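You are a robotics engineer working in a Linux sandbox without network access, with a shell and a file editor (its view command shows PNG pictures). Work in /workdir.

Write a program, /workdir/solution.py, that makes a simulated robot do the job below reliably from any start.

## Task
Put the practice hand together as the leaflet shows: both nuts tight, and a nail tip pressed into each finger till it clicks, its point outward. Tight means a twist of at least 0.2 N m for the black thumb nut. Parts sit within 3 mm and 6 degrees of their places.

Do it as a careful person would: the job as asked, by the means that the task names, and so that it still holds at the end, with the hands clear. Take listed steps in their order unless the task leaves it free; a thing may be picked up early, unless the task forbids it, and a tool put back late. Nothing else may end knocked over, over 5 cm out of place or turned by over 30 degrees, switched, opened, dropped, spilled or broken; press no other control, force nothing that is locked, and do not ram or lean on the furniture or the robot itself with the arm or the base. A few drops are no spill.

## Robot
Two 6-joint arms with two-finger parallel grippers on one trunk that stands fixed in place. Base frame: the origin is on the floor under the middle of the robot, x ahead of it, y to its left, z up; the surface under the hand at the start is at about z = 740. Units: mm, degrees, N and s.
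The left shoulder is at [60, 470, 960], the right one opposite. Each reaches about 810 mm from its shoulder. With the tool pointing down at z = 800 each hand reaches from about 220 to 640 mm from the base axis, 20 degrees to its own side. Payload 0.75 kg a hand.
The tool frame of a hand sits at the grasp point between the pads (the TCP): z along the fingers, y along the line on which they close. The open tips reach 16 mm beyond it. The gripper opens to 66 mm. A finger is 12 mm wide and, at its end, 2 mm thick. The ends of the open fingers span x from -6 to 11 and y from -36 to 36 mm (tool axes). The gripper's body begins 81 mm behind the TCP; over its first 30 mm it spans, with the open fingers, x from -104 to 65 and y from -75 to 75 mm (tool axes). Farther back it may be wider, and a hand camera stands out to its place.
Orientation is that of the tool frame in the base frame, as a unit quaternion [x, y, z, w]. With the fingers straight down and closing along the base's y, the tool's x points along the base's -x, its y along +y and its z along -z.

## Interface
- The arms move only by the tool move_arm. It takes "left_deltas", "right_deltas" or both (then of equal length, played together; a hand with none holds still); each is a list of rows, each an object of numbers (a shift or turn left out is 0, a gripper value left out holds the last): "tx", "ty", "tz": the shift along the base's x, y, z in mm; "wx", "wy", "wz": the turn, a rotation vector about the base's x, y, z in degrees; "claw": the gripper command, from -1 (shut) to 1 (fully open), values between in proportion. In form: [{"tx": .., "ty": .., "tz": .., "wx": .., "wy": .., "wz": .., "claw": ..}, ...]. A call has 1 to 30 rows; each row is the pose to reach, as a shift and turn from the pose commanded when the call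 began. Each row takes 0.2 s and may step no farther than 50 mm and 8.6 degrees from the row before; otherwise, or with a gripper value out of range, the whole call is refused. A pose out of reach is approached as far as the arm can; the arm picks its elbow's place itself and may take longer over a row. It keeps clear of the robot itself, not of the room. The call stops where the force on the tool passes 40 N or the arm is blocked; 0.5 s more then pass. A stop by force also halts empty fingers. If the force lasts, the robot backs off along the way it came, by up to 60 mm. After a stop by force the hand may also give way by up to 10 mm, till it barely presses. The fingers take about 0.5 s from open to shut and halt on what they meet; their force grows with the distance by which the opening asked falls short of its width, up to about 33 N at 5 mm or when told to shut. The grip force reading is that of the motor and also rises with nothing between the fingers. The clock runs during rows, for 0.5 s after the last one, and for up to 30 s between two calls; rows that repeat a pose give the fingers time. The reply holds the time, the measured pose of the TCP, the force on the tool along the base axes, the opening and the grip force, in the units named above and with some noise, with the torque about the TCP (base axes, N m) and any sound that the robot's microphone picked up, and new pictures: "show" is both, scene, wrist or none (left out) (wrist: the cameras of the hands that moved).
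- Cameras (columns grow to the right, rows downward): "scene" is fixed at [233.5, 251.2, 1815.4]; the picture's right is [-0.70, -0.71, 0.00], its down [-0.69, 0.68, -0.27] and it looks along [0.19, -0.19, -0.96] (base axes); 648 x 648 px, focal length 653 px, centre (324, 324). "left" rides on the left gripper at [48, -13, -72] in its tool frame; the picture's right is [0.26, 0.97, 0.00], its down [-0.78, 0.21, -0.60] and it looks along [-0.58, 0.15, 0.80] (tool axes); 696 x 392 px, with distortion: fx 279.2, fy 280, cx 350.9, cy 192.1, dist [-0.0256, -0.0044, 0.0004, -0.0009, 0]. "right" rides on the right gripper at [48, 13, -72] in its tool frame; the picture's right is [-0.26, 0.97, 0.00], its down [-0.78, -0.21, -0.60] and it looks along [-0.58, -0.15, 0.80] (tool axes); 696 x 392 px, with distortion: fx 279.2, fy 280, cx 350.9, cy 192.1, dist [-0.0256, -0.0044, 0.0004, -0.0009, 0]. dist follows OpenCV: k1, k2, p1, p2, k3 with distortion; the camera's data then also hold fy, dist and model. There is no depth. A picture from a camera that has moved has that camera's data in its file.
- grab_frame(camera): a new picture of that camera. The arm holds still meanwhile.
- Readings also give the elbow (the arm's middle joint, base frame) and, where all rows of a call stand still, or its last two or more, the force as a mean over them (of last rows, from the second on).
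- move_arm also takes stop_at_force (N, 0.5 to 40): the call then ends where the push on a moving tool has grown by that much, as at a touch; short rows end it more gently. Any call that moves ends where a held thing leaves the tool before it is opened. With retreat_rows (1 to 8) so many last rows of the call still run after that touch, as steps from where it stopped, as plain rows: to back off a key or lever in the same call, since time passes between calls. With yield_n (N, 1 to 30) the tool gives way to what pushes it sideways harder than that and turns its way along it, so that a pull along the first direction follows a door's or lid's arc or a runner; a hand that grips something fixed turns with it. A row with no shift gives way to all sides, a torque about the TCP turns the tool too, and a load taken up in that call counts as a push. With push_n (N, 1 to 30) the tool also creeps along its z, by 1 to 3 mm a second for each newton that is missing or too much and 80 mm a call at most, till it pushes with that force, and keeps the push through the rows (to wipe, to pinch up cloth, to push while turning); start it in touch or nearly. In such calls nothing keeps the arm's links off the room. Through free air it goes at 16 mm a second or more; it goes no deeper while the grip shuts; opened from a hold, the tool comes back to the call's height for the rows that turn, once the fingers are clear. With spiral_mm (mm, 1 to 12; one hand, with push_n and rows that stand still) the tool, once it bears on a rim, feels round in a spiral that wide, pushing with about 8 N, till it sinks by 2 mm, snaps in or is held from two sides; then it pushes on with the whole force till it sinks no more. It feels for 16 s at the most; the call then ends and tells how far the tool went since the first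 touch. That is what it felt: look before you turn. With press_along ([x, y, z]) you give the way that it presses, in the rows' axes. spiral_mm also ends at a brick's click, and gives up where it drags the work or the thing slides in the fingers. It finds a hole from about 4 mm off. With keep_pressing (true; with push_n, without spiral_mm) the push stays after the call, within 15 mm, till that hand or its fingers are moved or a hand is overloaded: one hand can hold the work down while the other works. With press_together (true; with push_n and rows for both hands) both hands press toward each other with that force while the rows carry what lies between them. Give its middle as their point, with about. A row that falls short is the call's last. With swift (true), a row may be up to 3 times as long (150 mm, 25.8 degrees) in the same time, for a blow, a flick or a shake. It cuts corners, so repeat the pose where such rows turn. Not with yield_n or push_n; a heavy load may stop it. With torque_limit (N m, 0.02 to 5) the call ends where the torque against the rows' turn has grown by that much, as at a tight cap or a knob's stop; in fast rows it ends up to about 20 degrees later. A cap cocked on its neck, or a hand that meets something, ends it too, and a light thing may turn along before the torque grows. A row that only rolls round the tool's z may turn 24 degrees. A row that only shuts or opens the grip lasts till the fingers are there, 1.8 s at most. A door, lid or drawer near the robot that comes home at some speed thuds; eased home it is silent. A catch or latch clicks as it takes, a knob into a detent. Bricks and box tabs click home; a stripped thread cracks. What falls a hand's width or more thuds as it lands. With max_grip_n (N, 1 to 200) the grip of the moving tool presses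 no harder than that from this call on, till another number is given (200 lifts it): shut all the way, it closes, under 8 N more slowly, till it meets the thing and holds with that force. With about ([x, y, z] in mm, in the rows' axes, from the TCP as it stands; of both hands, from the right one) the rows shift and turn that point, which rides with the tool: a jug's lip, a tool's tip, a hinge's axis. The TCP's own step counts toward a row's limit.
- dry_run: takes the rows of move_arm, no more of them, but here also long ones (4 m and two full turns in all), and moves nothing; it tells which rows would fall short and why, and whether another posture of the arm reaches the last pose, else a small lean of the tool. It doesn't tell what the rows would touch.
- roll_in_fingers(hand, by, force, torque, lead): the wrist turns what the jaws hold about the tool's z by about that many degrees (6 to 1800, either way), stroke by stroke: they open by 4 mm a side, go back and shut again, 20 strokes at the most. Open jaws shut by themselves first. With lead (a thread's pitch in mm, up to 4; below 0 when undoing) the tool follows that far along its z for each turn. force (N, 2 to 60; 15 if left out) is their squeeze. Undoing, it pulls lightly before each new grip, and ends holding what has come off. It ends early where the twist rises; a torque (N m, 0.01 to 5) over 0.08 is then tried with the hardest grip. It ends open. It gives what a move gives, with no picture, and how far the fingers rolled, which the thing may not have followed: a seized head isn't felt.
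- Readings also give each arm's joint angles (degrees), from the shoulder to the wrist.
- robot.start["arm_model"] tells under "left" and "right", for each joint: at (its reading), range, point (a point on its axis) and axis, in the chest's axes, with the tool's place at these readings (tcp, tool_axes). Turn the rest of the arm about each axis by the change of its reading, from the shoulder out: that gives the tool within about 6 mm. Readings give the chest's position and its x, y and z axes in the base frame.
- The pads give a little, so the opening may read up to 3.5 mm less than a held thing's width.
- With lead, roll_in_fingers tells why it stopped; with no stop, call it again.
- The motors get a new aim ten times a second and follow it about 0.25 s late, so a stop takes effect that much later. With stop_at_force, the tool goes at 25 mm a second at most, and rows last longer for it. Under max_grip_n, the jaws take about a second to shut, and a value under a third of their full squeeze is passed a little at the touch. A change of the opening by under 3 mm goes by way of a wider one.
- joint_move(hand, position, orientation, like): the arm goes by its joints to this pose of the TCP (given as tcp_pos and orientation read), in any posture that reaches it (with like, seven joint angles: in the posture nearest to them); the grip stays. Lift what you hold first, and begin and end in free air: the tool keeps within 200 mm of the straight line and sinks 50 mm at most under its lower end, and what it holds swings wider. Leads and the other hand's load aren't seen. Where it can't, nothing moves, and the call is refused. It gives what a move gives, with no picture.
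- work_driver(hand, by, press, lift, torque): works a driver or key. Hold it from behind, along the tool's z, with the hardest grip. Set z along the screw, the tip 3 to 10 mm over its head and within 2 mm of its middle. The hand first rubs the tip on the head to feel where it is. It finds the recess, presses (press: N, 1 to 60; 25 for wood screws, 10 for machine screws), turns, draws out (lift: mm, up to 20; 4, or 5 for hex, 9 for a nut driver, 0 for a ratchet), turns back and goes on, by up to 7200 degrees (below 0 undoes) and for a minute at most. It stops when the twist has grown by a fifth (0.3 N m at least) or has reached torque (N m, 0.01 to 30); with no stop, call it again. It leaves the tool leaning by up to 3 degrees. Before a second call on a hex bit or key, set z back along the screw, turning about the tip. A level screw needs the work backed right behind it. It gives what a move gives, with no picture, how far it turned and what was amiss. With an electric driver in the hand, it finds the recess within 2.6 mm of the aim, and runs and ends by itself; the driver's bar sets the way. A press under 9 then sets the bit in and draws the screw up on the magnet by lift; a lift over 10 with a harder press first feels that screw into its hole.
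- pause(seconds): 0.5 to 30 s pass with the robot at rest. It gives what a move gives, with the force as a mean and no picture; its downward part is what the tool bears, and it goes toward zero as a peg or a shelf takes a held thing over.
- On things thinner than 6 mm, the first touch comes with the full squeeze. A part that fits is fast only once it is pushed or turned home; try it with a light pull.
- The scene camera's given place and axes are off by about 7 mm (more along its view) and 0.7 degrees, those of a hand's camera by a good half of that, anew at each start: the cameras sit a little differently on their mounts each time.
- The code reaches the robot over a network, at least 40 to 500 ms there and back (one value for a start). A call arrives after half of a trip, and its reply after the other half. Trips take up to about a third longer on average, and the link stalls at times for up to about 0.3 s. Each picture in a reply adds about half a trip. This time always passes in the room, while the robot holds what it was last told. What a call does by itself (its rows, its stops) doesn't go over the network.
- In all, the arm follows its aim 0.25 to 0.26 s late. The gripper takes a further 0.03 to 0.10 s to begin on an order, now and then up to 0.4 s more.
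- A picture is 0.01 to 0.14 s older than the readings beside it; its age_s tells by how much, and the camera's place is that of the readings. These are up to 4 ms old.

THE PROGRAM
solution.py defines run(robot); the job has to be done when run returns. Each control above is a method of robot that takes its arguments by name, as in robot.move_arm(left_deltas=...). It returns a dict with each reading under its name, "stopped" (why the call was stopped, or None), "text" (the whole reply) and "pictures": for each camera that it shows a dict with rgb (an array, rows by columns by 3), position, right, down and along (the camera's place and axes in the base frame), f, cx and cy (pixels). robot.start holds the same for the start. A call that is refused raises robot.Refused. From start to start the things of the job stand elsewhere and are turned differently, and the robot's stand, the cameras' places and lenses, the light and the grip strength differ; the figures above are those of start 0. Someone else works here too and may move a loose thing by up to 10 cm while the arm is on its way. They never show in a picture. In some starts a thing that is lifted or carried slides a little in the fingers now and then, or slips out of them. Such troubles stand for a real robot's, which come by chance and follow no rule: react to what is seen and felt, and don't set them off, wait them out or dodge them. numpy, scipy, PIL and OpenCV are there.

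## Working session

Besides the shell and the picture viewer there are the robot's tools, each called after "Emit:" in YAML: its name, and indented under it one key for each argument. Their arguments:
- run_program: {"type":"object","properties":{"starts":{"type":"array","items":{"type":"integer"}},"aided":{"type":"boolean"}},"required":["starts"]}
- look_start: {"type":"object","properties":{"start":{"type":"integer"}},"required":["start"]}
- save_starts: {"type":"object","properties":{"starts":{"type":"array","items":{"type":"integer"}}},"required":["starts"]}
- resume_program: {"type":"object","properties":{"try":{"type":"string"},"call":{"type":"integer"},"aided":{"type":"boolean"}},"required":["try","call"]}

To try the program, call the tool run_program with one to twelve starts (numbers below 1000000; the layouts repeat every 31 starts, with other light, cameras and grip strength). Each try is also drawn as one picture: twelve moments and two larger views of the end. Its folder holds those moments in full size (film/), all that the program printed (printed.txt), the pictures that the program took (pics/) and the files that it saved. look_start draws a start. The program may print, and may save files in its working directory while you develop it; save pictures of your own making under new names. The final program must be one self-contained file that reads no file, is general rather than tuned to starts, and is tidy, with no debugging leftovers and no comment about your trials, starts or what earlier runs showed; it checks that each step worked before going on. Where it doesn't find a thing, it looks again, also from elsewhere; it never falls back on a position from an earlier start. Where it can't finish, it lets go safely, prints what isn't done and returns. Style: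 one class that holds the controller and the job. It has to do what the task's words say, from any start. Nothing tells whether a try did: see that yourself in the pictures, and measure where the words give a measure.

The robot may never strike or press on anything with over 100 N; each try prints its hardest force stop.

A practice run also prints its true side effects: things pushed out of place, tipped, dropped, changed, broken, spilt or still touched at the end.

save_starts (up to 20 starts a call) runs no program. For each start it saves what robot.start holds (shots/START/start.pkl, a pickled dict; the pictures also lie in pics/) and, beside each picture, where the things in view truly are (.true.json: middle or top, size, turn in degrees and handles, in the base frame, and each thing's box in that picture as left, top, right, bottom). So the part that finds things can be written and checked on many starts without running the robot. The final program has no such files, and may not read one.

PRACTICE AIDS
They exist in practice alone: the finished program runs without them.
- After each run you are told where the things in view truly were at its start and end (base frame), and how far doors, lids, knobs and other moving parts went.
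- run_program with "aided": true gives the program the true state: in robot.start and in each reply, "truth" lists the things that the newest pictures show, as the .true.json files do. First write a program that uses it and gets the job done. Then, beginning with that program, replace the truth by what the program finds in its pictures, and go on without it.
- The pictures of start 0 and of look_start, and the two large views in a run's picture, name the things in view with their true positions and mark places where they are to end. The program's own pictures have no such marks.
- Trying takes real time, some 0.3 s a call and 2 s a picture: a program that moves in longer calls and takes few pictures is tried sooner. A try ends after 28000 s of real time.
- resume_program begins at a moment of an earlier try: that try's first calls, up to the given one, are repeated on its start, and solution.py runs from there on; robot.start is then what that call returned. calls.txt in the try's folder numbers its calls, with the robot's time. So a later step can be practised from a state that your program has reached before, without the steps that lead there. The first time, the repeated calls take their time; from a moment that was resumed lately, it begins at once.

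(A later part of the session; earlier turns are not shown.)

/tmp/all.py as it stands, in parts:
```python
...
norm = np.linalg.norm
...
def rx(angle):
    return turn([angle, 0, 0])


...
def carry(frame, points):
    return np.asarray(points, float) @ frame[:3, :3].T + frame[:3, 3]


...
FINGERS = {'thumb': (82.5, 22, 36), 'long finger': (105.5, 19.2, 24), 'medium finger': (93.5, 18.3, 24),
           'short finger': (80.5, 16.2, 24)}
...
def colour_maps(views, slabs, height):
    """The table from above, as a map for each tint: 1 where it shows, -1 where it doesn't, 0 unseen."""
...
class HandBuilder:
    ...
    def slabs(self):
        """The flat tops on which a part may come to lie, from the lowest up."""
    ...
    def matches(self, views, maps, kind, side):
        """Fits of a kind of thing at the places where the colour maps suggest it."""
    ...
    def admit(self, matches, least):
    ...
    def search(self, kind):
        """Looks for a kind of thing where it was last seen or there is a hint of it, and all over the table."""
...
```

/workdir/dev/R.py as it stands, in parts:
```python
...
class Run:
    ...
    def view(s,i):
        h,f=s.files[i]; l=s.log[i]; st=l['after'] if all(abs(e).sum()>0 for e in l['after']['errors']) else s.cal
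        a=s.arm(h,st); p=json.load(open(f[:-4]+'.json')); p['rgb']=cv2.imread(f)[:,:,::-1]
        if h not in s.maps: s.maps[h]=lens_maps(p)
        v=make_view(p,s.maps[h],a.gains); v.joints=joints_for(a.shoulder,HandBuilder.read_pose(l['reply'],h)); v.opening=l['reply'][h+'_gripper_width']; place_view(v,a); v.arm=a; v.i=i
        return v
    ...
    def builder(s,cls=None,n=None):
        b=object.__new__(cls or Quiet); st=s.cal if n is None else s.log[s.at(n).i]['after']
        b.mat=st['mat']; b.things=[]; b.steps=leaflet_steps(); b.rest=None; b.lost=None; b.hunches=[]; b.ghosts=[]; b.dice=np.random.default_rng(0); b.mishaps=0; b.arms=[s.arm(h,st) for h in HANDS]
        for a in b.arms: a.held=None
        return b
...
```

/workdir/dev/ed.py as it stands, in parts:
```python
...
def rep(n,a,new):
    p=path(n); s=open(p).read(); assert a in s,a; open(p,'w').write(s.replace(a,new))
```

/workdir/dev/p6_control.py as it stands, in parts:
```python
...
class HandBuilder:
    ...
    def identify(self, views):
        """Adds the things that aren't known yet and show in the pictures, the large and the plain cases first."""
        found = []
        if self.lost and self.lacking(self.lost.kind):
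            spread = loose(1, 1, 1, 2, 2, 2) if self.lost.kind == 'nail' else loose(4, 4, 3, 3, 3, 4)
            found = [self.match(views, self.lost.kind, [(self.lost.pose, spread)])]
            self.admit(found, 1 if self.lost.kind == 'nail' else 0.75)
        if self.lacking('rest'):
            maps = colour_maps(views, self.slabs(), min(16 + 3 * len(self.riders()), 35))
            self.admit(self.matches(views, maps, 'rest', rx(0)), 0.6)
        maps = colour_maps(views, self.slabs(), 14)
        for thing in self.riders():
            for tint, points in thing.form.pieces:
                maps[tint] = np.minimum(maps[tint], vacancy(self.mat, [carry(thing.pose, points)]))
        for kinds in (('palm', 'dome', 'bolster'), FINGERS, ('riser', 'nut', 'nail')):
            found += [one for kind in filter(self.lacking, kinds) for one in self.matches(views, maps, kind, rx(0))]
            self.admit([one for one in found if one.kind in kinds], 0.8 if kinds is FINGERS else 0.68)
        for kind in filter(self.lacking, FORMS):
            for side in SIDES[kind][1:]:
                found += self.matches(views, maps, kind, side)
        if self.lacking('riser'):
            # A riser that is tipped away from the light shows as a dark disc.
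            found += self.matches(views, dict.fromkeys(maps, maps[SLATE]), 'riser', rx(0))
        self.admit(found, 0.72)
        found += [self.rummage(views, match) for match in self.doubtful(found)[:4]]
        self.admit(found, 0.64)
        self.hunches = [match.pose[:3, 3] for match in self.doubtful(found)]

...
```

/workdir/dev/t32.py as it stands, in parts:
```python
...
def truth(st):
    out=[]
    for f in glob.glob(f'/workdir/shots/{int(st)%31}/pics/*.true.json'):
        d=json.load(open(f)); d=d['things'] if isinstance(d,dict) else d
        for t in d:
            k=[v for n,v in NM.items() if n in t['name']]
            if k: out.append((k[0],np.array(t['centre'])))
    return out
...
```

```bash
cd /workdir/dev; cat p8_skills.py
```

```text
    # ------------------------------------------------------------ handling parts

    def room_for_jaws(self, tool, move):
        """How wide to open the jaws round a part."""
        for spare in (20, 15, 11, 8, 6):
            opening = min(move.width + spare, WIDE_OPEN)
            if self.clearance(shifted(tool, 1.5 * UP), opening, None, move.ignored[1:]) > min(spare / 5, 3):
                break
        return opening

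    def poised(self, move):
        """The pose from which the hand takes a last look at what it is about to grip."""
        return self.short_of(move.arm, move.thing.pose @ move.grip, 12) @ pose([0, 0, -26])

    def grasp(self, move):
        """Shuts the jaws on a thing. Returns False if it lies so differently that the plan has to be renewed."""
        arm, thing = move.arm, move.thing
        planned = thing.pose @ move.grip
        self.travel(arm, self.poised(move), WIDE_OPEN)
        if (self.track(self.look(arm), thing, (2, 2, 0.5, 1, 1, 2)) or 0) < 0.6:
            self.ghosts.append(thing.pose[:3, 3])
            self.lose(thing, 'is not where it was')
        goal = thing.pose @ move.grip
        if norm(twist_between(planned, goal)) > 8:
            return False
        if thing.kind == 'nail' and tilt_of(thing.pose) <= 8:
            # Jaws that shut a little too high slide off over the nail's back.
            goal = shifted(goal, -0.6 * UP * min(self.empty_grips, 2))
        self.glide(arm, self.short_of(arm, goal, 20), opening=self.room_for_jaws(goal, move))
        miss = self.approach(arm, goal, tolerance=0.7 if thing.kind == 'nail' else 1.2)
        if norm(miss) > 4:
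            raise RuntimeError(f'the jaws did not get round the {thing.kind}')
        if thing.kind == 'nail' and (move.turn is None or tilt_of(thing.pose) > 8):
            self.hold(arm, opening=0, max_grip_n=GENTLE_GRIP)
        if thing.kind != 'nail' or move.turn is not None:
            self.hold(arm, opening=0, max_grip_n=FIRM_GRIP)
        self.say('   closed', arm.width, self.reply[arm.name + '_grip_force'], twist_between(arm.tool, goal))  #D
        least = move.width - (1.65 if thing.kind == 'nail' and move.turn is not None else 6)
        if not max(least, 0.6) < arm.width < move.width + 4:
            self.empty_grips += arm.width < 2
            if thing.kind == 'nail' and not thing.step:
                self.forget(thing)
            raise RuntimeError(f'the {thing.kind} is not properly in the jaws')
        return True

    def lift(self, move):
        arm, thing = move.arm, move.thing
        arm.held, thing.local, thing.width = thing, inverse(arm.tool) @ thing.pose, arm.width
        thing.local[1, 3] -= carry(thing.local @ move.grip, TIP)[1]
        height = arm.tool[2, 3]
        self.glide(arm, shifted(arm.tool, UP * 20), 4)
        if arm.tool[2, 3] < height + 9:
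            self.release(move)
            self.lose(thing, 'does not come up')

    def release(self, move):
        arm = move.arm
        self.press(arm, 0 * UP, 1)
        arm.held = None
        self.hold(arm, opening=self.room_for_jaws(arm.tool, move))
        self.glide(arm, arm.tool @ pose([0, 0, -32]), 5)
        self.hold(arm, opening=WIDE_OPEN)

    def way_down(self, move):
        """Tool poses that put the held part's lowest point on the ground, and from there undo its swing in the jaws."""
        goal, points = move.goal @ move.landing, move.thing.form.points
        swing = turn_vector((move.thing.local @ move.landing)[:3, :3])[1]
        stages = [carry(goal @ pose(TIP, ry(-angle)) @ pose(-TIP) @ move.thing.local, points)
                  for angle in np.linspace(0, swing, int(abs(swing) / 3) + 1)]
        foot, ground = stages[0][:, 2].argmin(), ground_under(self.slabs(), move.goal[None, :3, 3])[0]
        return [shifted(goal, [*(stages[-1] - stage)[foot, :2], ground - stage[:, 2].min()]) for stage in stages]

    def touch_down(self, move):
        arm = move.arm
        self.travel(arm, self.short_of(arm, self.way_down(move)[0], 15 + 40 * (move.thing.kind == 'dome')))
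        self.track_held(self.look(arm), arm)
        way = self.way_down(move)
        with suppress(RuntimeError):
            self.glide(arm, way[0], 3)
            if len(way) > 1:
                forced = move.thing.kind == 'nail' or len(way) > 15
                self.follow(arm, way, push=1.5 * forced, weight=3 * forced)
        if len(way) > 9: self.look(arm); self.say('NOTE  vault', len(way) * 3, (twist_between(way[-1], arm.tool)[:3] @ move.goal[:3, :3] @ ry(-20)).round(1), arm.width, arm.force, [t['tilt'] for t in self.reply.get('truth') or [] if 'nail' in t['name']])  #D

    def set_down(self, move):
        thing, ground = move.thing, ground_under(self.slabs(), move.goal[None, :3, 3])[0]
        self.touch_down(move)
        self.release(move)
        upright = flat(*move.goal[:2, 3], ground, yaw_of(move.goal)) @ resting(thing.kind)
        thing.pose = upright if tilt_of(move.goal) < 70 else move.goal
        if thing.kind == 'nail':
            self.forget(thing)
        elif (self.track(self.look(move.arm), thing, (2, 2, 0.5, 0.5, 0.5, 3)) or 0) < 0.68:
            self.lose(thing, 'does not lie as it was put down')

    def nearest_spot(self, move):
        """The free spot on which the held part is most easily put down."""
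        spots, costs = self.free_spots(move.thing)
        spots = spots @ resting(move.thing.kind)
        costs += strain(move.arm, spots @ move.landing) + norm((spots - move.thing.pose)[:, :3, 3], axis=1) / 200
        costs += norm((spots - move.thing.pose)[:, :3, 0], axis=1) / 10
        return spots[min(np.argsort(costs)[:15], key=lambda index: costs[index] + self.crowding(
            spots[index] @ move.landing, move.width, move.ignored))]

    def level(self, move):
        """Undoes a nail's swing in the jaws by pressing its point and its peg on the mat."""
        move.goal = self.nearest_spot(move)
        self.touch_down(move)
        for force in (4, 7, 9):
            self.press(move.arm, -force * UP)
            self.say('  level', force, twist_between(move.goal @ move.grip, move.arm.tool), move.arm.width)  #D
        move.thing.local = inverse(move.grip)
        self.glide(move.arm, shifted(move.arm.tool, UP * 20), 4)

    def offset(self, thing, step):
        """How far the mouth of a part is from where it belongs."""
        return carry(thing.pose, step.mouth) - carry(self.seat_of(step), step.mouth)

    def sits(self, thing, step):
        offset, turned = self.offset(thing, step), inverse(self.seat_of(step)) @ thing.pose
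        period = SYMMETRY.get(thing.kind, 360)
        askew = thing.kind not in ROUND and abs((yaw_of(turned) + period / 2) % period - period / 2) > 5
        return norm(offset[:2]) < 2.5 and -2.5 < offset[2] < step.stop + 2.5 and tilt_of(turned) < 5 and not askew

    def tool_over(self, move, step, height):
        """The tool's pose with the held part this far above its seat."""
        return shifted(self.seat_of(step) @ move.turn, UP * height) @ inverse(move.thing.local)

    def take_aim(self, move, step):
        """Measures the held part and its seat, from aside if the one hides the other, and ends short of the seat."""
        arm, base, nail = move.arm, step.base.part if step.base else self.rest, step.kind == 'nail'
        entry, scores = self.tool_over(move, step, step.entry), []
        hover = self.short_of(arm, entry, 16)
        asides = [entry @ aside for aside in NAIL_ASIDES] if nail else [hover @ aside for aside in ASIDES]
        for tool in [hover] * (not nail) + asides + [hover]:
            if tool is not hover and (strain(arm, tool) > 5 or self.clearance(tool, arm.width, arm.held) < 5):
                continue
            self.travel(arm, tool)
            view = self.look(arm)
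            score = self.track_held(view, arm) or 0
            slip = move.thing.local @ move.grip
            bearable = 25 if strain(arm, self.tool_over(move, step, step.entry)) < OUT_OF_REACH else 8
            crept = carry(slip, TIP) - TIP
            unseen = score < (0.3 if step.kind == 'riser' else 0.45)
            if unseen or tilt_of(slip) > bearable or norm(crept) > 6 or nail and crept[2] < -2.3:
                raise RuntimeError(f'the {step.name} has shifted in the jaws')
            if nail:
                swing = lever(base.pose[:3, :3] @ -step.base.mouth)[:, 5] * FINGER_PLAY
                base.spread = base.spread + np.outer(swing, swing)
            self.say('   crept', crept)  #D
            scores.append(self.track(view, base, (1, 1, 0.4, 0.1, 0.1, 0.4)))
            if (scores[-1] or 0) > 0.55 and np.diag(base.spread)[:2].max() < 0.5 ** 2:
                break
        if any(scores) and max(filter(None, scores)) < 0.45:
            self.lose(self.rest, 'is not where it was')
        hover = self.short_of(arm, self.tool_over(move, step, step.entry), 16)
        if norm(twist_between(arm.tool, hover)) > 5:
            self.glide(arm, hover, 12)

    def bear_down(self, move, step, forces, height, aim=0 * UP):
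        """Presses the held part down and toward its place, ever harder. Returns True once it is below a height."""
        for force in forces:
            offset = self.offset(move.thing, step) - aim
            if offset[2] < height or self.clicked:
                break
            sideways = np.interp(norm(offset[:2]), (0.7, 1.2, 2.5), (0, 3, 5)) * unit(offset * [1, 1, 0])
            self.press(move.arm, -force * UP - sideways)
            self.say('  press', force, offset, '->', self.offset(move.thing, step), move.arm.force, move.arm.width)  #D
        return self.offset(move.thing, step)[2] < height or self.clicked

    def slide_on(self, move, step, attempt):
        """One try at getting the held part onto its studs, pins, peg or socket, and down to its seat."""
        arm, thing, nail = move.arm, move.thing, step.kind == 'nail'
        scatter = 0.45 * np.sqrt(attempt if nail else max(attempt - 2, 0))
        scatter *= rz(yaw_of(self.seat_of(step)) + 43 + 137 * attempt)[:, 0]
        goal = shifted(self.tool_over(move, step, step.entry + 1), scatter)
        miss = self.approach(arm, goal, carry(thing.local, step.mouth), 0.65)
        if norm(miss[:2]) > (1.5 if nail else 2.5):
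            return False
        self.inch(arm, (miss[2] - 1.5) * UP)
        self.say('  enter', self.offset(thing, step), arm.force)  #D
        if nail:
            return self.snap_in(move, step, scatter, attempt > 3)
        if not self.bear_down(move, step, (3, 3.5), step.entry - 2, scatter):
            return False
        self.glide(arm, self.tool_over(move, step, max(step.entry - 7, step.stop)), 1.5)
        self.bear_down(move, step, (3,), step.entry - 5)
        self.track_held(self.look(arm), arm)
        offset = self.offset(thing, step)
        self.say('  in', offset, twist_between(self.seat_of(step) @ move.turn, thing.pose)[3:], arm.force, arm.width)  #D
        if offset[2] > step.entry - 3 or norm(offset[:2]) > 2.5:
            return False
        if offset[2] > step.stop + 3:
            self.glide(arm, self.tool_over(move, step, step.stop), 4)
        self.bear_down(move, step, (3, 6, 6, 10), step.stop + 1)
        return self.offset(thing, step)[2] < max(step.stop + 2, step.entry - 15)

    def snap_in(self, move, step, aim, insistent):
        """Presses the held nail into its socket. Returns True if it has clicked, or gone all but home."""
        arm, nail = move.arm, move.thing
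        self.press(arm, -3 * UP - 1.4 * (self.offset(nail, step) - aim) * [1, 1, 0])
        self.say('  press', 3, aim, '->', self.offset(nail, step), arm.force, arm.width)  #D
        for force in (7, 12, 16, 20, 24, 28):
            if force <= 20 or insistent or self.offset(nail, step)[2] < 2.5:
                self.bear_down(move, step, (force,), -4, aim)
            if arm.width < nail.width - 1 and not self.clicked:
                raise RuntimeError(f'the {step.name} has rolled over in the jaws')
        if self.clicked or self.offset(nail, step)[2] > 2:
            return self.clicked
        self.track_held(self.look(arm), arm)
        return self.clicked or tilt_of(nail.pose) < 10 and self.offset(nail, step)[2] < 1.2

    def insert(self, move, step):
        """Brings the held part over its seat, slides it home and lets go."""
        arm, thing, self.clicked = move.arm, move.thing, False
        for attempt in range(12):
            self.take_aim(move, step)
            if self.slide_on(move, step, attempt):
                break
            self.glide(arm, shifted(arm.tool, UP * (step.entry + 10 - self.offset(thing, step)[2])), 3)
            if step.kind == 'nail' and (tilt_of(thing.local @ move.grip) > 10 or attempt == 6):
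                self.level(move)
        else:
            raise RuntimeError(f'the {step.name} does not go on')
        self.say('  seated', self.offset(thing, step))  #D
        if step.kind == 'nail' and self.clicked:
            step.part, thing.step = thing, step
        self.release(move)
        if not step.part:
            self.inspect(arm, thing, self.seat_of(step) @ move.turn @ pose(UP * step.stop))

    def at_fingertip(self, nail, step, shift, width):
        """How to bring the jaws to a point near a nail that is on its finger."""
        grips = grips_for('nail')
        return self.easiest_grip(nail, nail.pose[None], pose(shift) @ grips.tools, grips.costs, width,
                                 [nail, step.base.part])

    def push_home(self, nail, step):
        """Presses on a nail that stands in its socket. Returns True if it clicks."""
        move = self.at_fingertip(nail, step, 6 * UP, 0)
        if move.cost >= OUT_OF_REACH:
            return False
        arm, goal = move.arm, nail.pose @ move.grip
        self.travel(arm, self.short_of(arm, goal, 16), 5)
        self.approach(arm, goal)
        for force in (3, 8, 14, 20, 25, 30):
            if not self.clicked:
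                self.press(arm, -force * UP)
                self.say('  push', force, twist_between(goal, arm.tool)[:3], arm.force)  #D
        self.press(arm, 0 * UP, 1)
        self.glide(arm, shifted(arm.tool, UP * 30), 5)
        self.hold(arm, opening=WIDE_OPEN)
        self.inspect(arm, nail, self.seat_of(step))
        return self.clicked

    def inspect(self, arm, thing, expected):
        """Measures a part that has just been let go, starting from where it was and from where it should be."""
        view, before = self.look(arm), self.rest.pose
        self.track(view, self.rest)
        best = max((fit([view], thing.form, self.rest.pose @ inverse(before) @ prior, loose(0.6, 0.6, 1, 1, 1, 1.5),
                        self.bodies(thing) + [(MAT, self.mat)], (6, 3, 2)) for prior in (expected, thing.pose)),
                   key=lambda one: one.score - 0.02 * norm(twist_between(one.pose, expected)))
        thing.pose, thing.spread = best.pose, best.spread
        self.say('  final', round(best.score, 2), twist_between(self.rest.pose @ inverse(before) @ expected, thing.pose))  #D
        if best.score < 0.55:
            self.lose(thing, 'is not on its seat')

    def carry_out(self, move, step=None):
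        if move.cost >= OUT_OF_REACH:
            self.lose(move.thing, 'is out of reach')
        self.move = move
        self.say('MOVE', step.name if step else '~' + move.thing.kind, round(move.cost, 1), move.arm.name, carry(move.grip, TIP), turn_vector(move.grip[:3, :3] @ DOWN).round(), self.where(move.goal), 'relay' * (move.turn is None))  #D
        if self.grasp(move):
            self.lift(move)
            if move.turn is None:
                self.set_down(move)
            else:
                self.insert(move, step)
        self.move = None

    def true_up(self, step):
        """Looks whether a nail is still on, and swings its finger back if that has been pushed askew on its peg.

        Returns True once it lies true.
        """
        if not self.fit_part(step):
            return False
        nail, finger = step.part, step.base.part
        move = self.at_fingertip(nail, step, (-2, 0, -5), 0.93 * FINGERS[finger.kind][1])
        if move.cost >= OUT_OF_REACH:
            move = self.at_fingertip(nail, step, 0 * UP, 14)
        arm = move.arm
        self.travel(arm, self.poised(move), WIDE_OPEN)
        view = self.look(arm)
        self.track(view, self.rest, (1, 1, 0.4, 0.1, 0.1, 0.4))
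        if (self.track(view, nail, (2, 2, 0.5, 1, 1, 2)) or 0) < 0.6:
            self.lose(nail, 'has come off')
        peg = self.seat_of(step.base) @ pose(step.base.mouth)
        angle = bearing((inverse(peg) @ nail.pose)[:3, 3])
        back = peg @ flat(0, 0, 0, -angle) @ inverse(peg)
        finger.pose = inverse(back) @ self.seat_of(step.base)
        self.say('NOTE askew', step.base.name, round(angle, 1))  #D
        if abs(angle) < 1.6 + self.rounds / 3:
            return True
        if self.grasp(move):
            self.glide(arm, back @ nail.pose @ move.grip, 1.5)
            nail.pose = arm.tool @ inverse(move.grip)
            self.say('NOTE  swung', round(bearing((inverse(peg) @ nail.pose)[:3, 3]), 1), arm.width)  #D
            self.release(move)
        return False

    def drag(self, pull):
        """Pulls the rest along a series of poses by one of its handles."""
        rest, grips = self.rest, grips_for('rest')
        rows = np.nonzero(norm(grips.tools[:, :3, :3] @ TIP + grips.tools[:, :3, 3] - pull.handle, axis=1) < 1)[0]
        move = self.easiest_grip(rest, pull.way, grips.tools[rows], grips.costs[rows], grips.widths[rows[0]], ())
        arm = move.arm
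        self.say('MOVE rest', round(move.cost, 1), arm.name, pull.handle, len(pull.way) - 1, self.where(pull.way[-1]))  #D
        if move.cost >= OUT_OF_REACH:
            raise RuntimeError('the rest cannot be pulled nearer')
        if not self.grasp(move):
            return
        grip = inverse(rest.pose) @ arm.tool
        tools = rest.pose @ inverse(pull.way[0]) @ pull.way @ grip
        way = [tool for pair in zip(tools, tools[1:]) for tool in steps_along(straight(*pair), 6)]
        self.follow(arm, way, DRAG_FORCE)
        heading = unit((tools[-1] - tools[-2])[:3, 3])
        behind = heading * np.clip((tools[-1] - arm.tool)[:3, 3] @ heading, 0, 15)
        self.play(arm, [shifted(self.aim_of(arm), behind * share) for share in (0.4, 0.8, 1, 1)])
        rest.pose = flat(*(arm.tool @ inverse(grip))[:2, 3], MAT_TOP, yaw_of(arm.tool @ inverse(grip)))
        self.pulls += 1
        self.release(move)
        self.glide(arm, arm.tool @ pose([0, 0, -45]))
        view, pivot = self.look(arm), carry(rest.pose, pull.handle)
        best = max((fit([view], rest.form, pose(pivot, rz(angle)) @ shifted(rest.pose, -pivot),
                        loose(6, 6, 0.3, 0.1, 0.1, 5), self.bodies(rest) + [(MAT, self.mat)], (20, 10, 5, 2.5))
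                    for angle in (0, -8, 8, -16, 16)), key=lambda one: one.score)
        self.say('  dragged', round(best.score, 2), twist_between(pull.way[-1], best.pose)[[0, 1, 5]])  #D
        rest.pose, rest.spread = best.pose, best.spread
        if best.score < 0.7:
            self.lose(rest, 'did not follow the pull')

    def wound_back(self, arm, step, inset=0.0):
        """The tool round a nut, rolled back as far as it goes, with the nut `inset` mm along the jaws."""
        tool = pose(self.seat_of(step)[:3, 3]) @ SCREWING
        return tool @ flat(0, 0, 0, -STROKE - read_joints(arm.shoulder, arm.errors, tool)[5]) @ pose([-inset, 0, 0])

    def twist(self, arm):
        """The torque against the tool's clockwise roll."""
        return -arm.read[:3, 2] @ self.reply[arm.name + '_moment']

    def tighten(self, step):
        """Screws a nut down in strokes, then twists it as hard as the jaws can. Returns True if it is tight."""
        arm = min(self.arms, key=lambda one: strain(one, self.wound_back(one, step)))
        nut, seated, torque, friction = step.part, False, 0, []
        self.travel(arm, self.short_of(arm, self.wound_back(arm, step), 25), WIDE_OPEN)
        if (self.track(self.look(arm), self.rest, (1, 1, 0.4, 0.1, 0.1, 0.4)) or 1) < 0.45:
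            self.lose(self.rest, 'is not where it was')
        self.hold(arm, opening=42)
        for _ in range(13):
            goal = self.wound_back(arm, step, TIP[0] if seated else 0.5)
            miss = carry(goal, TIP) - carry(arm.tool, TIP)
            if seated or norm(miss[:2]) > 2.5 or abs(miss[2]) > 4:
                self.glide(arm, self.short_of(arm, goal, 14))
                self.approach(arm, goal)
            self.press(arm, 0 * UP, 1)
            self.hold(arm, opening=0, max_grip_n=FIRM_GRIP)
            if arm.width < 20:
                raise RuntimeError(f'the jaws missed the {step.name}')
            if seated:
                twists = [0]
                while len(twists) < 8 and arm.width > 21 and max(twists) < 2 * TIGHT_TORQUE:
                    self.roll(arm, 10, 4)
                    twists.append(self.twist(arm) - np.median(friction))
                torque = max(torque, *twists)
                self.say('TIGHT', np.round(twists, 2), np.median(friction).round(2), arm.width, self.reply[arm.name + '_grip_force'])  #D
                seated = max(twists) > 0.7 * TIGHT_TORQUE
            else:
                self.roll(arm, 2 * STROKE, 10.5, torque_limit=TIGHT_TORQUE)
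                seated = bool(self.reply['stopped']) or self.twist(arm) > TIGHT_TORQUE
                self.say('  stroke', miss, arm.joints[5].round(), self.reply[arm.name + '_moment'], arm.width, seated)  #D
            if torque > 1.5 * TIGHT_TORQUE:
                break
            if arm.width < 15:
                raise RuntimeError(f'the jaws slid off the {step.name}')
            self.hold(arm, opening=38)
            self.roll(arm, -STROKE - arm.joints[5], 23)
            friction.append(-self.twist(arm))
        self.hold(arm, opening=38)
        self.glide(arm, shifted(arm.tool, UP * 30))
        self.hold(arm, opening=WIDE_OPEN)
        view = self.look(arm)
        for _ in range(2):
            self.track(view, nut, (0.3, 0.3, 4, 0.1, 0.1, 0.1))
        self.say('NOTE nut', self.offset(nut, step))  #D
        print(f'The {step.name} has been twisted with {torque:.2f} N m.')
        return torque > TIGHT_TORQUE and self.offset(nut, step)[2] < 3

    # ------------------------------------------------------------ the job

    def search(self, kind):
        """Looks for a kind of thing where it was last seen or there is a hint of it, and all over the table."""
        visited = []
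        nearer, farther = sorted(self.arms, key=lambda one: one.parked)
        for surveyor in [None, None, nearer, None, farther, None, None, None]:
            hunches = [point for point in self.hunches if all(norm(point - other) > 40 for other in visited)]
            if not self.lacking(kind):
                break
            if surveyor:
                self.identify(self.survey(surveyor))
            elif hunches:
                arm = min(self.arms, key=lambda one: norm(one.shoulder - hunches[0]) + 60 * one.parked)
                heading = bearing(hunches[0] - arm.shoulder)
                visited.append(hunches[0])
                self.identify([self.look_at(arm, hunches[0], distance, heading + change, lean=lean)
                               for distance, change, lean in (NAIL_CLOSE_UPS if kind == 'nail' else CLOSE_UPS)])
            self.hunches = self.hunches[:2] + hunches[:2]

    def spares(self, kind):
        """The things of a kind that aren't built in yet."""
        self.search(kind)
        spares = [thing for thing in self.things if thing.kind == kind and not thing.step]
        if not spares:
            raise RuntimeError(f'no {kind} is to be found')
        return spares

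    def fetch_rest(self):
        """One move toward having the rest where the arms reach all of it. Returns True once it is there."""
        self.spares('rest')
        for kind in FORMS:
            self.search(kind)
        pull = self.plan_drag(1.5 + self.pulls / 3)
        if pull and pull.in_the_way:
            self.carry_out(self.plan(pull.in_the_way[0], None, [(self.rest.form, frame) for frame in pull.swept]))
        elif pull:
            self.drag(pull)
        return not pull

    def fit_part(self, step):
        """One move toward having a step's part on its seat. Returns True once it is there."""
        if step.part:
            return True
        self.spares('rest')
        spares = self.spares(step.kind)
        for thing in spares:
            if self.sits(thing, step) and (step.kind != 'nail' or self.clicked or self.push_home(thing, step)):
                step.part, thing.step = thing, step
                return True
        # What lies on top of the work is taken first.
        moves = [self.plan(thing, step) for thing in spares]
        self.carry_out(min(moves, key=lambda move: move.cost - move.thing.pose[2, 3] / 10), step)
        return False

    def recover(self):
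        """Puts down what is held, and gets the jaws clear."""
        for arm in self.arms:
            if arm.held:
                self.move.goal = self.nearest_spot(self.move)
                self.set_down(self.move)
            elif not arm.parked:
                self.hold(arm, opening=min(arm.width + 8, WIDE_OPEN))
                self.glide(arm, arm.tool @ pose([0, 0, -30 * (arm.tool[2, 3] < MAT_TOP + 120)]))
        if self.move:
            if any(failed.thing is self.move.thing for failed in self.failures) and not self.move.thing.step:
                self.forget(self.move.thing)
            self.failures.append(self.move)
        self.move = None

    def persist(self, action, *arguments):
        """Repeats an action till it returns True, and recovers from what goes wrong on the way."""
        self.mishaps, self.empty_grips, self.ghosts, self.failures = 0, 0, [], []
        troubled = any(arm.held for arm in self.arms)
        for self.rounds in range(40):
            try:
                if troubled:
                    self.recover()
                troubled = False
                if self.mishaps > 12:
                    break
                if action(*arguments):
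                    return True
            except Exception as trouble:
                self.say('TROUBLE', trouble, *[__import__('traceback').format_exc()[-400:]] * (type(trouble) is not RuntimeError))  #D
                print(f'Setback at {self.reply["time_s"]:.0f} s: {trouble}')
                if isinstance(trouble, self.robot.Refused):
                    self.forget_aims()
                self.mishaps, troubled = self.mishaps + 1, True
        return False

    def assemble(self):
        jobs = [('find the mat', self.get_bearings), ('bring the rest within reach', self.fetch_rest)]
        for step in self.steps:
            jobs.append((f'fit the {step.name}', self.fit_part, step))
            if step.kind == 'nut':
                jobs.append((f'tighten the {step.name}', self.tighten, step))
        jobs += [(f'true up the {step.base.name}', self.true_up, step) for step in self.steps if step.kind == 'nail']
        del jobs[:getattr(self, 'done', 0)]  #D
        while jobs and self.persist(*jobs[0][1:]):
            self.done = getattr(self, 'done', 0) + 1  #D
            del jobs[0]
        self.persist(self.stand_clear)
        print(f'Not done: {", ".join(job[0] for job in jobs)}.' if jobs else 'The practice hand is put together.')

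    def stand_clear(self):
        for arm in sorted(self.arms, key=lambda one: -SIDE[one.name] * one.tool[1, 3]):
            if not arm.parked:
                self.park(arm)
        return True
```

```bash
cd /workdir/dev; (python3 t42.py 42 458 palm 517 212 | cut -c1-400) & (sleep 1; python3 t42.py 42 458 dome 594 385 | cut -c1-400); wait; cat t32.py; grep -n "def colour_agreement" -A22 p4_find.py; grep -n "def fit" -A70 p2_vision.py
```

```text
side [0. 0. 1.] [(0.89, 516.0, 212.0, 0.0), (0.55, 594.0, 386.0, 2.0)]
[]
side [0. 0. 1.] [(0.88, 516.0, 212.0, 0.0), (0.9, 594.0, 386.0, 2.0), (0.28, 479.0, 204.0, 0.0), (0.28, 556.0, 383.0, 3.0), (0.14, 631.0, 378.0, 2.0), (0.13, 552.0, 214.0, 2.0)]
[]
# offline identify benchmark vs truth: t32.py RUNS...
from R import *
import re,time
from multiprocessing import Pool
NM={'riser':'riser','bolster':'bolster','palm':'palm','practice thumb':'thumb','medium':'medium finger','long':'long finger','short':'short finger','domed':'dome','nut':'nut','nail tip':'nail','hand rest':'rest'}
def truth(st):
    out=[]
    for f in glob.glob(f'/workdir/shots/{int(st)%31}/pics/*.true.json'):
        d=json.load(open(f)); d=d['things'] if isinstance(d,dict) else d
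        for t in d:
            k=[v for n,v in NM.items() if n in t['name']]
            if k: out.append((k[0],np.array(t['centre'])))
    return out
def one(a):
    n,st=a; r=Run(n,st); b=r.builder(); last=max(i for i in r.idx if not all(abs(e).sum()>0 for e in r.log[i]['before']['errors'])); vs=[r.view(i) for i in r.idx if i<=last]
    b.say=lambda *a:0; t=time.time(); b.identify(vs); T=truth(st)
    s=''
    for t in b.things:
        d=min([norm((carry(t.pose,t.form.middle)-p)[:2]) for k,p in T if k==t.kind] or [99])
        if t.score<.8 or d>30 or tilt_of(t.pose)>15: s+=f" {t.kind[:3]}{t.score*100:.0f}"+(f"/{tilt_of(t.pose):.0f}" if tilt_of(t.pose)>3 else '')+(f'?{t.pose[:2,3].round()}' if d>30 else '')
    return f'{n}:{st}'+s+' '+' '.join(k.upper() for k in FORMS if b.lacking(k))
if __name__=='__main__':
    A=[tuple(n.split(':')) for n in sys.argv[1:] if ':' in n]+[(n,re.search(r'start(\d+)',d).group(1)) for n in sys.argv[1:] if ':' not in n for d in sorted(glob.glob(f'/workdir/runs/{int(n):03d}_start*/trace.txt'))]
    with Pool(2,maxtasksperchild=2) as p:
        for s in p.imap(one,A): print(s)
291:def colour_agreement(views, form, frame, others):
292-    """The share of a body's showing surface that isn't of a wrong colour."""
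293-    agreement = [1.0]
294-    for view in views:
295-        pixels = project(view, carry(frame, 0.7 * form.samples + 0.3 * form.middle))[0]
296-        _, body, _, tints = cast(view, pixels, [(form, frame)] + others)
297-        rgb = sample(view.rgb, pixels)
298-        classes = colour_classes(rgb)
299-        wrong = np.max([abs(classes[tint] - (tints == tint)) for tint in (PURPLE, SKIN, RED)], axis=0)
300-        wrong = np.where(tints == BLACK, np.interp(rgb.max(axis=1) + 45 * classes[BLUE], (85, 115), (0, 1)), wrong)
301-        agreement += list(1 - wrong[(body == 0) & (sample(view.clear, pixels) > 0.99)])
302-    return np.mean(agreement)
303-
304-
305-def gap(first, second, enough=25.0):
306-    """About how far apart two (shape, pose) bodies are; below zero if they overlap."""
307-    apart = norm(carry(first[1], first[0].middle) - carry(second[1], second[0].middle))
308-    if apart > first[0].radius + second[0].radius + enough:
309-        return enough
310-    least = enough
311-    for (form, frame), (other, other_frame) in ((first, second), (second, first)):
312-        points = carry(inverse(other_frame) @ frame, form.samples)
313-        points = points[(abs(points - other.middle) < other.half + least).all(axis=1)]
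185:def fit(views, form, prior, spread, others=(), spans=(10, 4, 2.5)):
186-    """Fits a body to pictures. `spread` is the covariance of the prior pose's twist."""
187-    frame, stiffness = prior, np.linalg.inv(spread)
188-    for span in spans:
189-        seen = [(view, outline(view, form, frame, list(others))) for view in views]
190-        seen = [(view, find_edges(view, marks, span)) for view, marks in seen if marks]
191-        if not seen:
192-            return Record(pose=prior, spread=spread, score=0.0, count=0)
193-        for width in span * np.array([0.9, 0.6, 0.45, 0.35]):
194-            terms = [equations(view, marks, frame, frame[:3, 3], width) for view, marks in seen]
195-            certainty, pull = map(sum, zip(*terms))
196-            frame = twisted(frame, np.linalg.solve(certainty + stiffness,
197-                                                   pull + stiffness @ twist_between(frame, prior)))
198-    miss, tint, plain = (np.concatenate([getattr(marks, name) for _, marks in seen])
199-                         for name in ('miss', 'tint', 'plain'))
200-    # Edges between two dark faces count only in a light that shows them.
201-    score = max(np.average(1 / (1 + (miss / 1.2) ** 4), weights=weights / np.sqrt(np.bincount(tint)[tint]))
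202-                for weights in (plain, np.maximum(plain, 0.4)))
203-    return Record(pose=frame, spread=np.linalg.inv(certainty + stiffness), count=len(miss), score=score)
204-
205-
206-def loose(*sigmas):
207-    return np.diag(np.square(sigmas, dtype=float))
208-
209-
210-def lens_maps(picture):
211-    """Where each pixel of the undistorted picture lies in the raw one."""
212-    height, width = picture['rgb'].shape[:2]
213-    focal, cx, cy = picture['f'], picture['cx'], picture['cy']
214-    raw = np.array([[focal, 0, cx], [0, picture.get('fy', focal), cy], [0, 0, 1]])
215-    ideal = np.array([[focal, 0, cx], [0, focal, cy], [0, 0, 1]])
216-    bend = np.array(picture.get('dist', np.zeros(5)), float)
217-    return cv2.initUndistortRectifyMap(raw, bend, None, ideal, (width, height), cv2.CV_32FC1)
218-
219-
220-def camera_pose(picture):
221-    left, _, right = np.linalg.svd(np.array([picture['right'], picture['down'], picture['along']], float).T)
222-    return pose(picture['position'], left @ right)
223-
224-
225-def white_balance(rgb):
226-    """Channel gains that make the table and the other greyish things grey."""
227-    colours = cv2.blur(rgb.astype(np.float32), (5, 5))[::4, ::4].reshape(-1, 3) + 1
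228-    colours = colours[(colours[:, 1] > 90) & (colours.max(axis=1) < 235)]
229-    cast_of = np.log(colours / colours[:, 1:2])
230-    middle = np.array([0.05, 0, -0.1])
231-    for radius in (0.2, 0.1, 0.06):
232-        near = norm(cast_of - middle, axis=1) < radius
233-        if near.any():
234-            middle = np.median(cast_of[near], axis=0)
235-    return np.exp(-middle).astype(np.float32)
236-
237-
238-def make_view(picture, maps, gains):
239-    raw = picture['rgb'].astype(np.float32)
240-    rgb = raw * (1 + (gains - 1) * np.minimum((255 - raw.min(axis=2, keepdims=True)) / 20, 1))
241-    red, green, blue = np.moveaxis(rgb, 2, 0)
242-    clipped = raw[..., 0] > 250
243-    red[clipped] = np.maximum(red, green * (green / (blue + 1)) ** 1.4)[clipped]
244-    rgb = cv2.remap(rgb, *maps, cv2.INTER_CUBIC)
245-    clear = np.zeros(rgb.shape[:2], np.float32)
246-    clear[3:-3, 3:-3] = 1
247-    return Record(rgb=cv2.GaussianBlur(rgb, (0, 0), 0.6), clear=clear, pose=camera_pose(picture),
248-                  focal=float(picture['f']), centre=np.array([picture['cx'], picture['cy']]) - 0.5)
249-
250-
```

```bash
cd /workdir/dev; cat > t43.py <<'EOF'
# cross scores of look-alike parts: t43.py RUNS...
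from t32 import *
def one(a):
    n,st=a; r=Run(n,st); b=r.builder(); last=max(i for i in r.idx if not all(abs(e).sum()>0 for e in r.log[i]['before']['errors'])); vs=[r.view(i) for i in r.idx if i<=last]
    b.say=lambda *a:0; T=truth(st)
    maps=colour_maps(vs,b.slabs(),16); b.admit(b.matches(vs,maps,'rest',rx(0)),0.6)
    maps=colour_maps(vs,b.slabs(),14); s=''
    for kinds in (('palm','dome'),tuple(FINGERS)):
        found=[m for k in kinds for m in b.matches(vs,maps,k,rx(0))]; seen=[]
        for k,p in sorted(T,key=lambda t:t[0]):
            if k in kinds and not any(norm(p-q)<1 for q in seen):
                seen.append(p)
                sc={kk:max([m.score for m in found if m.kind==kk and norm((carry(m.pose,m.form.middle)-p)[:2])<25]+[0]) for kk in kinds}
                o=max((v,kk) for kk,v in sc.items() if kk!=k)
                s+=f' {k[:3]}{sc[k]*100:.0f}/{o[1][:1]}{o[0]*100:.0f}'
        b.admit([m for m in found if m.kind=='palm'],0.68); b.admit(found,0.68)
    return f'{n}:{st}'+s
if __name__=='__main__':
    A=[tuple(n.split(':')) for n in sys.argv[1:] if ':' in n]+[(n,re.search(r'start(\d+)',d).group(1)) for n in sys.argv[1:] if ':' not in n for d in sorted(glob.glob(f'/workdir/runs/{int(n):03d}_start*/trace.txt'))]
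    with Pool(2,maxtasksperchild=2) as p:
        for s in p.imap(one,A): print(s,flush=True)
EOF
time python3 t43.py 42 41
```

```text
42:451 dom98/p52 pal83/d85 lon96/m71 med97/s73 med95/l67 sho93/t64 thu96/s55
42:452 dom98/p58 pal88/d82 lon94/m73 med95/l73 med94/l77 sho95/m55 thu94/s0
42:453 dom96/p55 pal86/d90 lon94/m68 med89/l67 med95/l71 sho95/m59 thu92/s60
42:455 dom97/p61 pal87/d75 lon94/m76 med96/s68 med97/l68 sho97/m57 thu97/s55
42:456 dom98/p53 pal87/d75 lon92/m69 med93/l66 med96/l66 sho96/m61 thu94/s57
42:458 dom90/p55 pal89/d88 lon97/m76 med96/l69 med93/l78 sho98/m56 thu95/s58
42:459 dom98/p52 pal89/d81 lon98/m78 med98/l67 med96/l69 sho96/m56 thu88/s45
42:460 dom98/p55 pal85/d89 lon94/m73 med90/l68 med95/l68 sho0/t36 thu96/s54
42:461 dom97/p53 pal76/d86 lon90/m73 med94/l70 med90/s65 sho98/m67 thu96/m55
42:462 dom97/p56 pal83/d77 lon93/m77 med93/s55 med95/l67 sho95/m52 thu94/s56
42:463 dom96/p53 pal79/d76 lon88/m64 med94/l69 med94/l61 sho95/m58 thu94/s44
42:464 dom98/p49 pal86/d90 lon93/m65 med94/l70 med93/l64 sho98/t54 thu90/l45
41:375 dom97/p48 pal85/d87 lon95/m72 med94/l70 med95/l66 sho96/m70 thu98/s62
41:378 dom94/p51 pal83/d87 lon93/m68 med95/l73 med94/s60 sho96/m52 thu97/s60
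41:403 dom99/p55 pal86/d83 lon88/m63 med95/s59 med95/s65 sho91/m64 thu97/s55
41:408 dom97/p47 pal86/d74 lon95/m71 med96/l42 med96/l70 sho91/m57 thu96/s50
41:414 dom99/p47 pal83/d87 lon93/m68 med96/l66 med95/l66 sho94/t56 thu97/l49
41:415 dom97/p52 pal90/d79 lon97/m77 med97/s71 med96/s68 sho95/m59 thu95/s59
41:416 dom99/p52 pal84/d77 lon97/m76 med91/l66 med96/l71 sho96/m55 thu98/s58
41:417 dom96/p54 pal85/d74 lon94/m70 med97/l72 med96/l68 sho94/m63 thu94/l55
41:419 dom97/p48 pal87/d73 lon94/m70 med94/l69 med96/l65 sho97/m59 thu86/s50
41:423 dom94/p47 pal86/d76 lon95/m74 med97/s64 med97/l66 sho94/m59 thu88/l52
41:426 dom98/p58 pal82/d75 lon96/m81 med93/l69 med95/l67 sho88/m65 thu97/m54
41:440 dom99/p47 pal88/d80 lon95/m72 med95/l68 med95/l65 sho94/m60 thu96/s61
real	6m47.965s
user	12m43.965s
sys	0m5.041s
```

```bash
cd /workdir/dev; cp -r /workdir/dev /tmp/dev_bak_042; cat ed.py; python3 - <<'EOF'
from ed import *
rep(6,"""        for kinds in (('palm', 'dome', 'bolster'), FINGERS, ('riser', 'nut', 'nail')):
""","""        # The palm comes before the dome, whose outline fits it too.
        for kinds in (('palm', 'bolster'), ('dome',), FINGERS, ('riser', 'nut', 'nail')):
""")
EOF
cat tr.sh; bash tr.sh 42 462 1150 2300 'press|track|crept|miss|enter' | cut -c1-170 | head -120
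```

```text
def path(n):
    import glob; return glob.glob(f'/workdir/dev/p{n}_*.py')[0]
def sub(n,a,b,new):
    p=path(n); s=open(p).read(); i=s.index(a); j=s.index(b,i+1) if b else len(s); open(p,'w').write(s[:i]+new+s[j:])
def rep(n,a,new):
    p=path(n); s=open(p).read(); assert a in s,a; open(p,'w').write(s.replace(a,new))
#!/bin/bash
# tr.sh RUN START FROM TO [grep -v pattern]
awk -v a=$3 -v b=$4 '{n=substr($1,2)+0; if(n>=a&&n<=b)print}' /workdir/runs/$(printf %03d $1)_start$2/trace.txt | sed -E 's/^(.* track [^]]*\]) \[.*/\1/; s/^\[([0-9]+) [0-9]+\]/\1/' | grep -Ev "${5:-XXXX}" | cut -c1-${W:-150}
1155 approach [3.4 -1.9 -7.3] [0.2 -1.2 -1.4] [-0.3 -0.1 -0.6] [0.2 -0.3 -0.2]
1156 closed 13.3 7.6 [-0.72 0.15 -0.51 0.12 -0.33 -0.22]
1162 NOTE vault 48 [-1.1 0.5 -1.5] 13.3 [-0.2 1.3 5.1] []
1172 found nail 0.9 [517.7 -279.5 753. -28.5 21.8] 0.95
1172 MOVE nail of the little finger 1.2 right [0.8 0. 0.25] [0. 0. 180.] [440.4 -71.6 796.9 -94.3 0.4] 
1180 approach [1.2 0.6 -5.8] [0.9 0.5 -0.8] [1.1 0.5 -0.8] [0.6 0.6 -0.] [-0.2 0.2 0.1] [0.2 0.1 0.3]
1182 closed 12.8 33.4 [-1.42 -0.44 -0.15 0.12 0.14 0.37]
1190 approach [3.6 -0.8 -5.5] [0.7 -0.7 -2.6] [0.7 -0.6 -1.1] [0.3 0.4 -0.8] [-0.1 -0.2 0.2]
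1195 TEXT heard: snap
1195 seated [-0.62 -0.3 -1.36]
1202 NOTE askew thumb 0.2
1205 NOTE askew index finger 1.0
1207 NOTE askew middle finger -1.5
1209 NOTE askew ring finger -5.8
1217 approach [3.2 1.4 -7.] [1.6 1.5 -1.4] [0.2 -1.2 -0.4] [-0.3 -1. -0.4] [-1.2 0.6 -0.3] [-0.2 -0.1 -0.2]
1218 closed 16.4 5.0 [-1.75 0.65 0.14 0.15 0.06 -0.14]
1219 NOTE swung 0.2 16.2
1225 NOTE askew ring finger 0.3
1227 NOTE askew little finger -3.1
1234 approach [2.3 1. -5.8] [1.4 1.2 -2.] [1.5 -0.2 0.1] [-0.9 -0.5 -0.3] [0.1 0. -0.1]
1235 closed 14.2 6.3 [-0.67 -2.83 0.14 -0.24 0.12 -0.13]
1236 NOTE swung -0.9 14.4
1242 NOTE askew little finger -1.0
```

```bash
cd /workdir/runs; grep -n "TROUBLE" 042_start462/trace.txt | cut -c1-140; cat 042_start462/printed.txt | cut -c1-120 | head -20; grep -l "not where it was" 042_start*/printed.txt
```

```text
338:[702 1213] TROUBLE the nail is not properly in the jaws
342:[765 1367] TROUBLE the nail is not where it was
346:[828 1520] TROUBLE the nail is not where it was
350:[891 1667] TROUBLE the nail is not where it was
354:[955 1819] TROUBLE the nail is not where it was
358:[1020 1983] TROUBLE the nail is not where it was
381:[1119 2182] TROUBLE the nail is not where it was
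The rear nut has been twisted with 0.45 N m.
The front nut has been twisted with 0.48 N m.
Setback at 1213 s: the nail is not properly in the jaws
Setback at 1367 s: the nail is not where it was
Setback at 1520 s: the nail is not where it was
Setback at 1667 s: the nail is not where it was
Setback at 1819 s: the nail is not where it was
Setback at 1983 s: the nail is not where it was
Setback at 2182 s: the nail is not where it was
The practice hand is put together.
wall 2786 cpu 259
042_start451/printed.txt
042_start453/printed.txt
042_start455/printed.txt
042_start458/printed.txt
042_start459/printed.txt
042_start462/printed.txt
042_start463/printed.txt
```

```bash
cd /workdir/dev; bash tr.sh 42 462 685 1156 'press|crept|miss|enter' | cut -c1-150 | head -90
```

```text
689 TEXT heard: snap
689 seated [-0.27 -0.39 0.46]
693 MOVE nail of the ring finger 0.1 right [0.8 0. 0.25] [0. 0. 180.] [405.4 -73.4 797.3 -106.3 0.1] 
695 track nail 0.98 84 [0.11 0.21 -0.31 0.02 0.39 -0.19]
701 approach [2.6 -0.3 -7.2] [-0.5 -0.3 -2.2] [-1.6 -0.1 -1.5] [-1.9 -0.1 -1.1] [-2.6 -0.1 -0.5] [-0.2 0.4 -0.1]
702 closed 2.9 33.0 [-2.22 -7.05 -2.89 -0.62 0.9 -0.57]
702 TROUBLE the nail is not properly in the jaws
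762 found nail 0.8 [456.1 -273.3 761. -175.5 18.5] 1.0
762 MOVE nail of the ring finger 1.0 right [0.8 0. 0.25] [0. 0. 180.] [405.4 -73.4 797.3 -106.3 0.1] 
765 track nail 0.29 85 [0.37 -1.65 -1.45 0.66 2.39 -2.6]
765 TROUBLE the nail is not where it was
825 found nail 0.93 [456.2 -273.2 761. -175.6 19.] 1.0
825 MOVE nail of the ring finger 1.8 right [0.8 0. 0.25] [0. 0. 180.] [405.4 -73.4 797.3 -106.3 0.1] 
828 track nail 0.26 85 [-0.43 -0.91 -0.21 -0.18 0.13 1.29]
828 TROUBLE the nail is not where it was
888 found nail 0.9 [455.8 -273.2 760.8 -175.6 19.] 0.99
888 MOVE nail of the ring finger 2.6 right [0.8 0. 0.25] [0. 0. 180.] [405.4 -73.4 797.3 -106.3 0.1] 
891 track nail 0.26 85 [-0.11 -1.08 -0.21 -0.13 0.17 0.99]
891 TROUBLE the nail is not where it was
951 found nail 0.84 [455.8 -273.5 760.9 -175.4 18.8] 1.0
951 MOVE nail of the ring finger 2.8 right [0.8 0. 0.25] [0. 0. 0.] [405.4 -73.4 797.3 -106.3 0.1] 
955 track nail 0.29 78 [0.71 -2.23 -0.23 0.09 -0.1 -0.4]
955 TROUBLE the nail is not where it was
1016 found nail 0.84 [456.1 -273.5 760.9 -175.2 18.3] 1.0
1016 MOVE nail of the ring finger 3.3 right [0.8 0. 0.25] [0. 0. 0.] [405.4 -73.4 797.3 -106.3 0.1] 
1020 track nail 0.28 76 [0.13 -2.29 -0.25 -0.04 -0.31 0.17]
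1020 TROUBLE the nail is not where it was
1081 found nail 0.81 [456.1 -273.4 760.6 -175.4 18.9] 1.0
1081 MOVE nail of the ring finger 3.2 right [0.8 0. 0.25] [16. -0. 179.] [405.4 -73.4 797.3 -106.3 0.1] 
1084 track nail 0.99 84 [0.88 -0.03 -0.5 0.01 0.81 0.42]
1089 approach [3. -0.8 -5.9] [0.9 -0.9 -1.9] [-1. 0.2 -1.5] [-0.5 0.4 0.] [-0.4 0.1 0.]
1090 closed 12.8 32.8 [-1.09 0.16 0.18 -0.29 -0.16 0.15]
1093 track nail 0.89 77 [-0.05 0.52 -0.11 0.21 0.08 0.06]
1093 track medium finger 0.89 103 [-3.6 2.86 -0.2 -0.03 -0.16 -2.93]
1099 approach [2.3 -1.5 -7.2] [0. -0.2 -2.4] [-1.4 0.3 -1.7] [-2.4 0.3 -1.2] [-2.6 0.3 -0.8] [-0.4 0.2 0.1]
1102 track nail 0.88 78 [-0.06 0.13 -0.23 0.24 0.15 0.65]
1102 track medium finger 0.9 98 [-0.35 0.11 -0.24 -0.04 -0.13 -0.01]
1108 approach [3.3 -0.3 -6.1] [1.2 0.1 -1.9] [-0.9 0. -1.3] [-1.1 0.1 -1.4] [-1.1 0.1 -0.8] [-0.1 0. -0.2]
1113 TEXT heard: snap
1113 seated [-0.75 0.22 -0.61]
1117 MOVE nail of the little finger 0.2 right [0.8 0. 0.25] [0. 0. 180.] [440.4 -71.6 796.9 -94.3 0.4] 
1119 track nail 0.51 86 [-1.76 7.74 0.04 0.14 0.08 -2.03]
1119 TROUBLE the nail is not where it was
1127 found nail 0.89 [457.8 -266.7 751.9 -176.1 175.3] 0.96
1127 MOVE nail of the little finger 0.9 right [0. 0. -0.5] [-125. 125. -5.] [524.2 -307.4 750.4 -90.5 175.3] relay
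1129 track nail 0.9 96 [0.76 0. -0.58 1.08 -0.23 -0.95]
1134 approach [3.4 -0.1 -6.7] [2. 0.1 -1.2] [0.9 -0. -0.1] [-0.8 0.1 -0.1] [-0.2 0.2 0.2]
1135 closed 7.6 6.4 [-0.97 0.03 -0.47 0.04 0.03 0.51]
1138 track nail 0.84 53 [0.2 0.13 0.06 0.37 0.21 -0.79]
1149 found nail 0.87 [522.5 -305.9 750.6 -90.6 176.7] 0.93
1149 MOVE nail of the little finger 3.5 right [0.8 0. 2.7] [0. -144. -1.] [524.4 -282.4 760.9 -30.5 50.] relay
1151 track nail 0.93 91 [0.23 0.84 0.66 -0.47 0.67 -1.48]
1155 approach [3.4 -1.9 -7.3] [0.2 -1.2 -1.4] [-0.3 -0.1 -0.6] [0.2 -0.3 -0.2]
1156 closed 13.3 7.6 [-0.72 0.15 -0.51 0.12 -0.33 -0.22]
```

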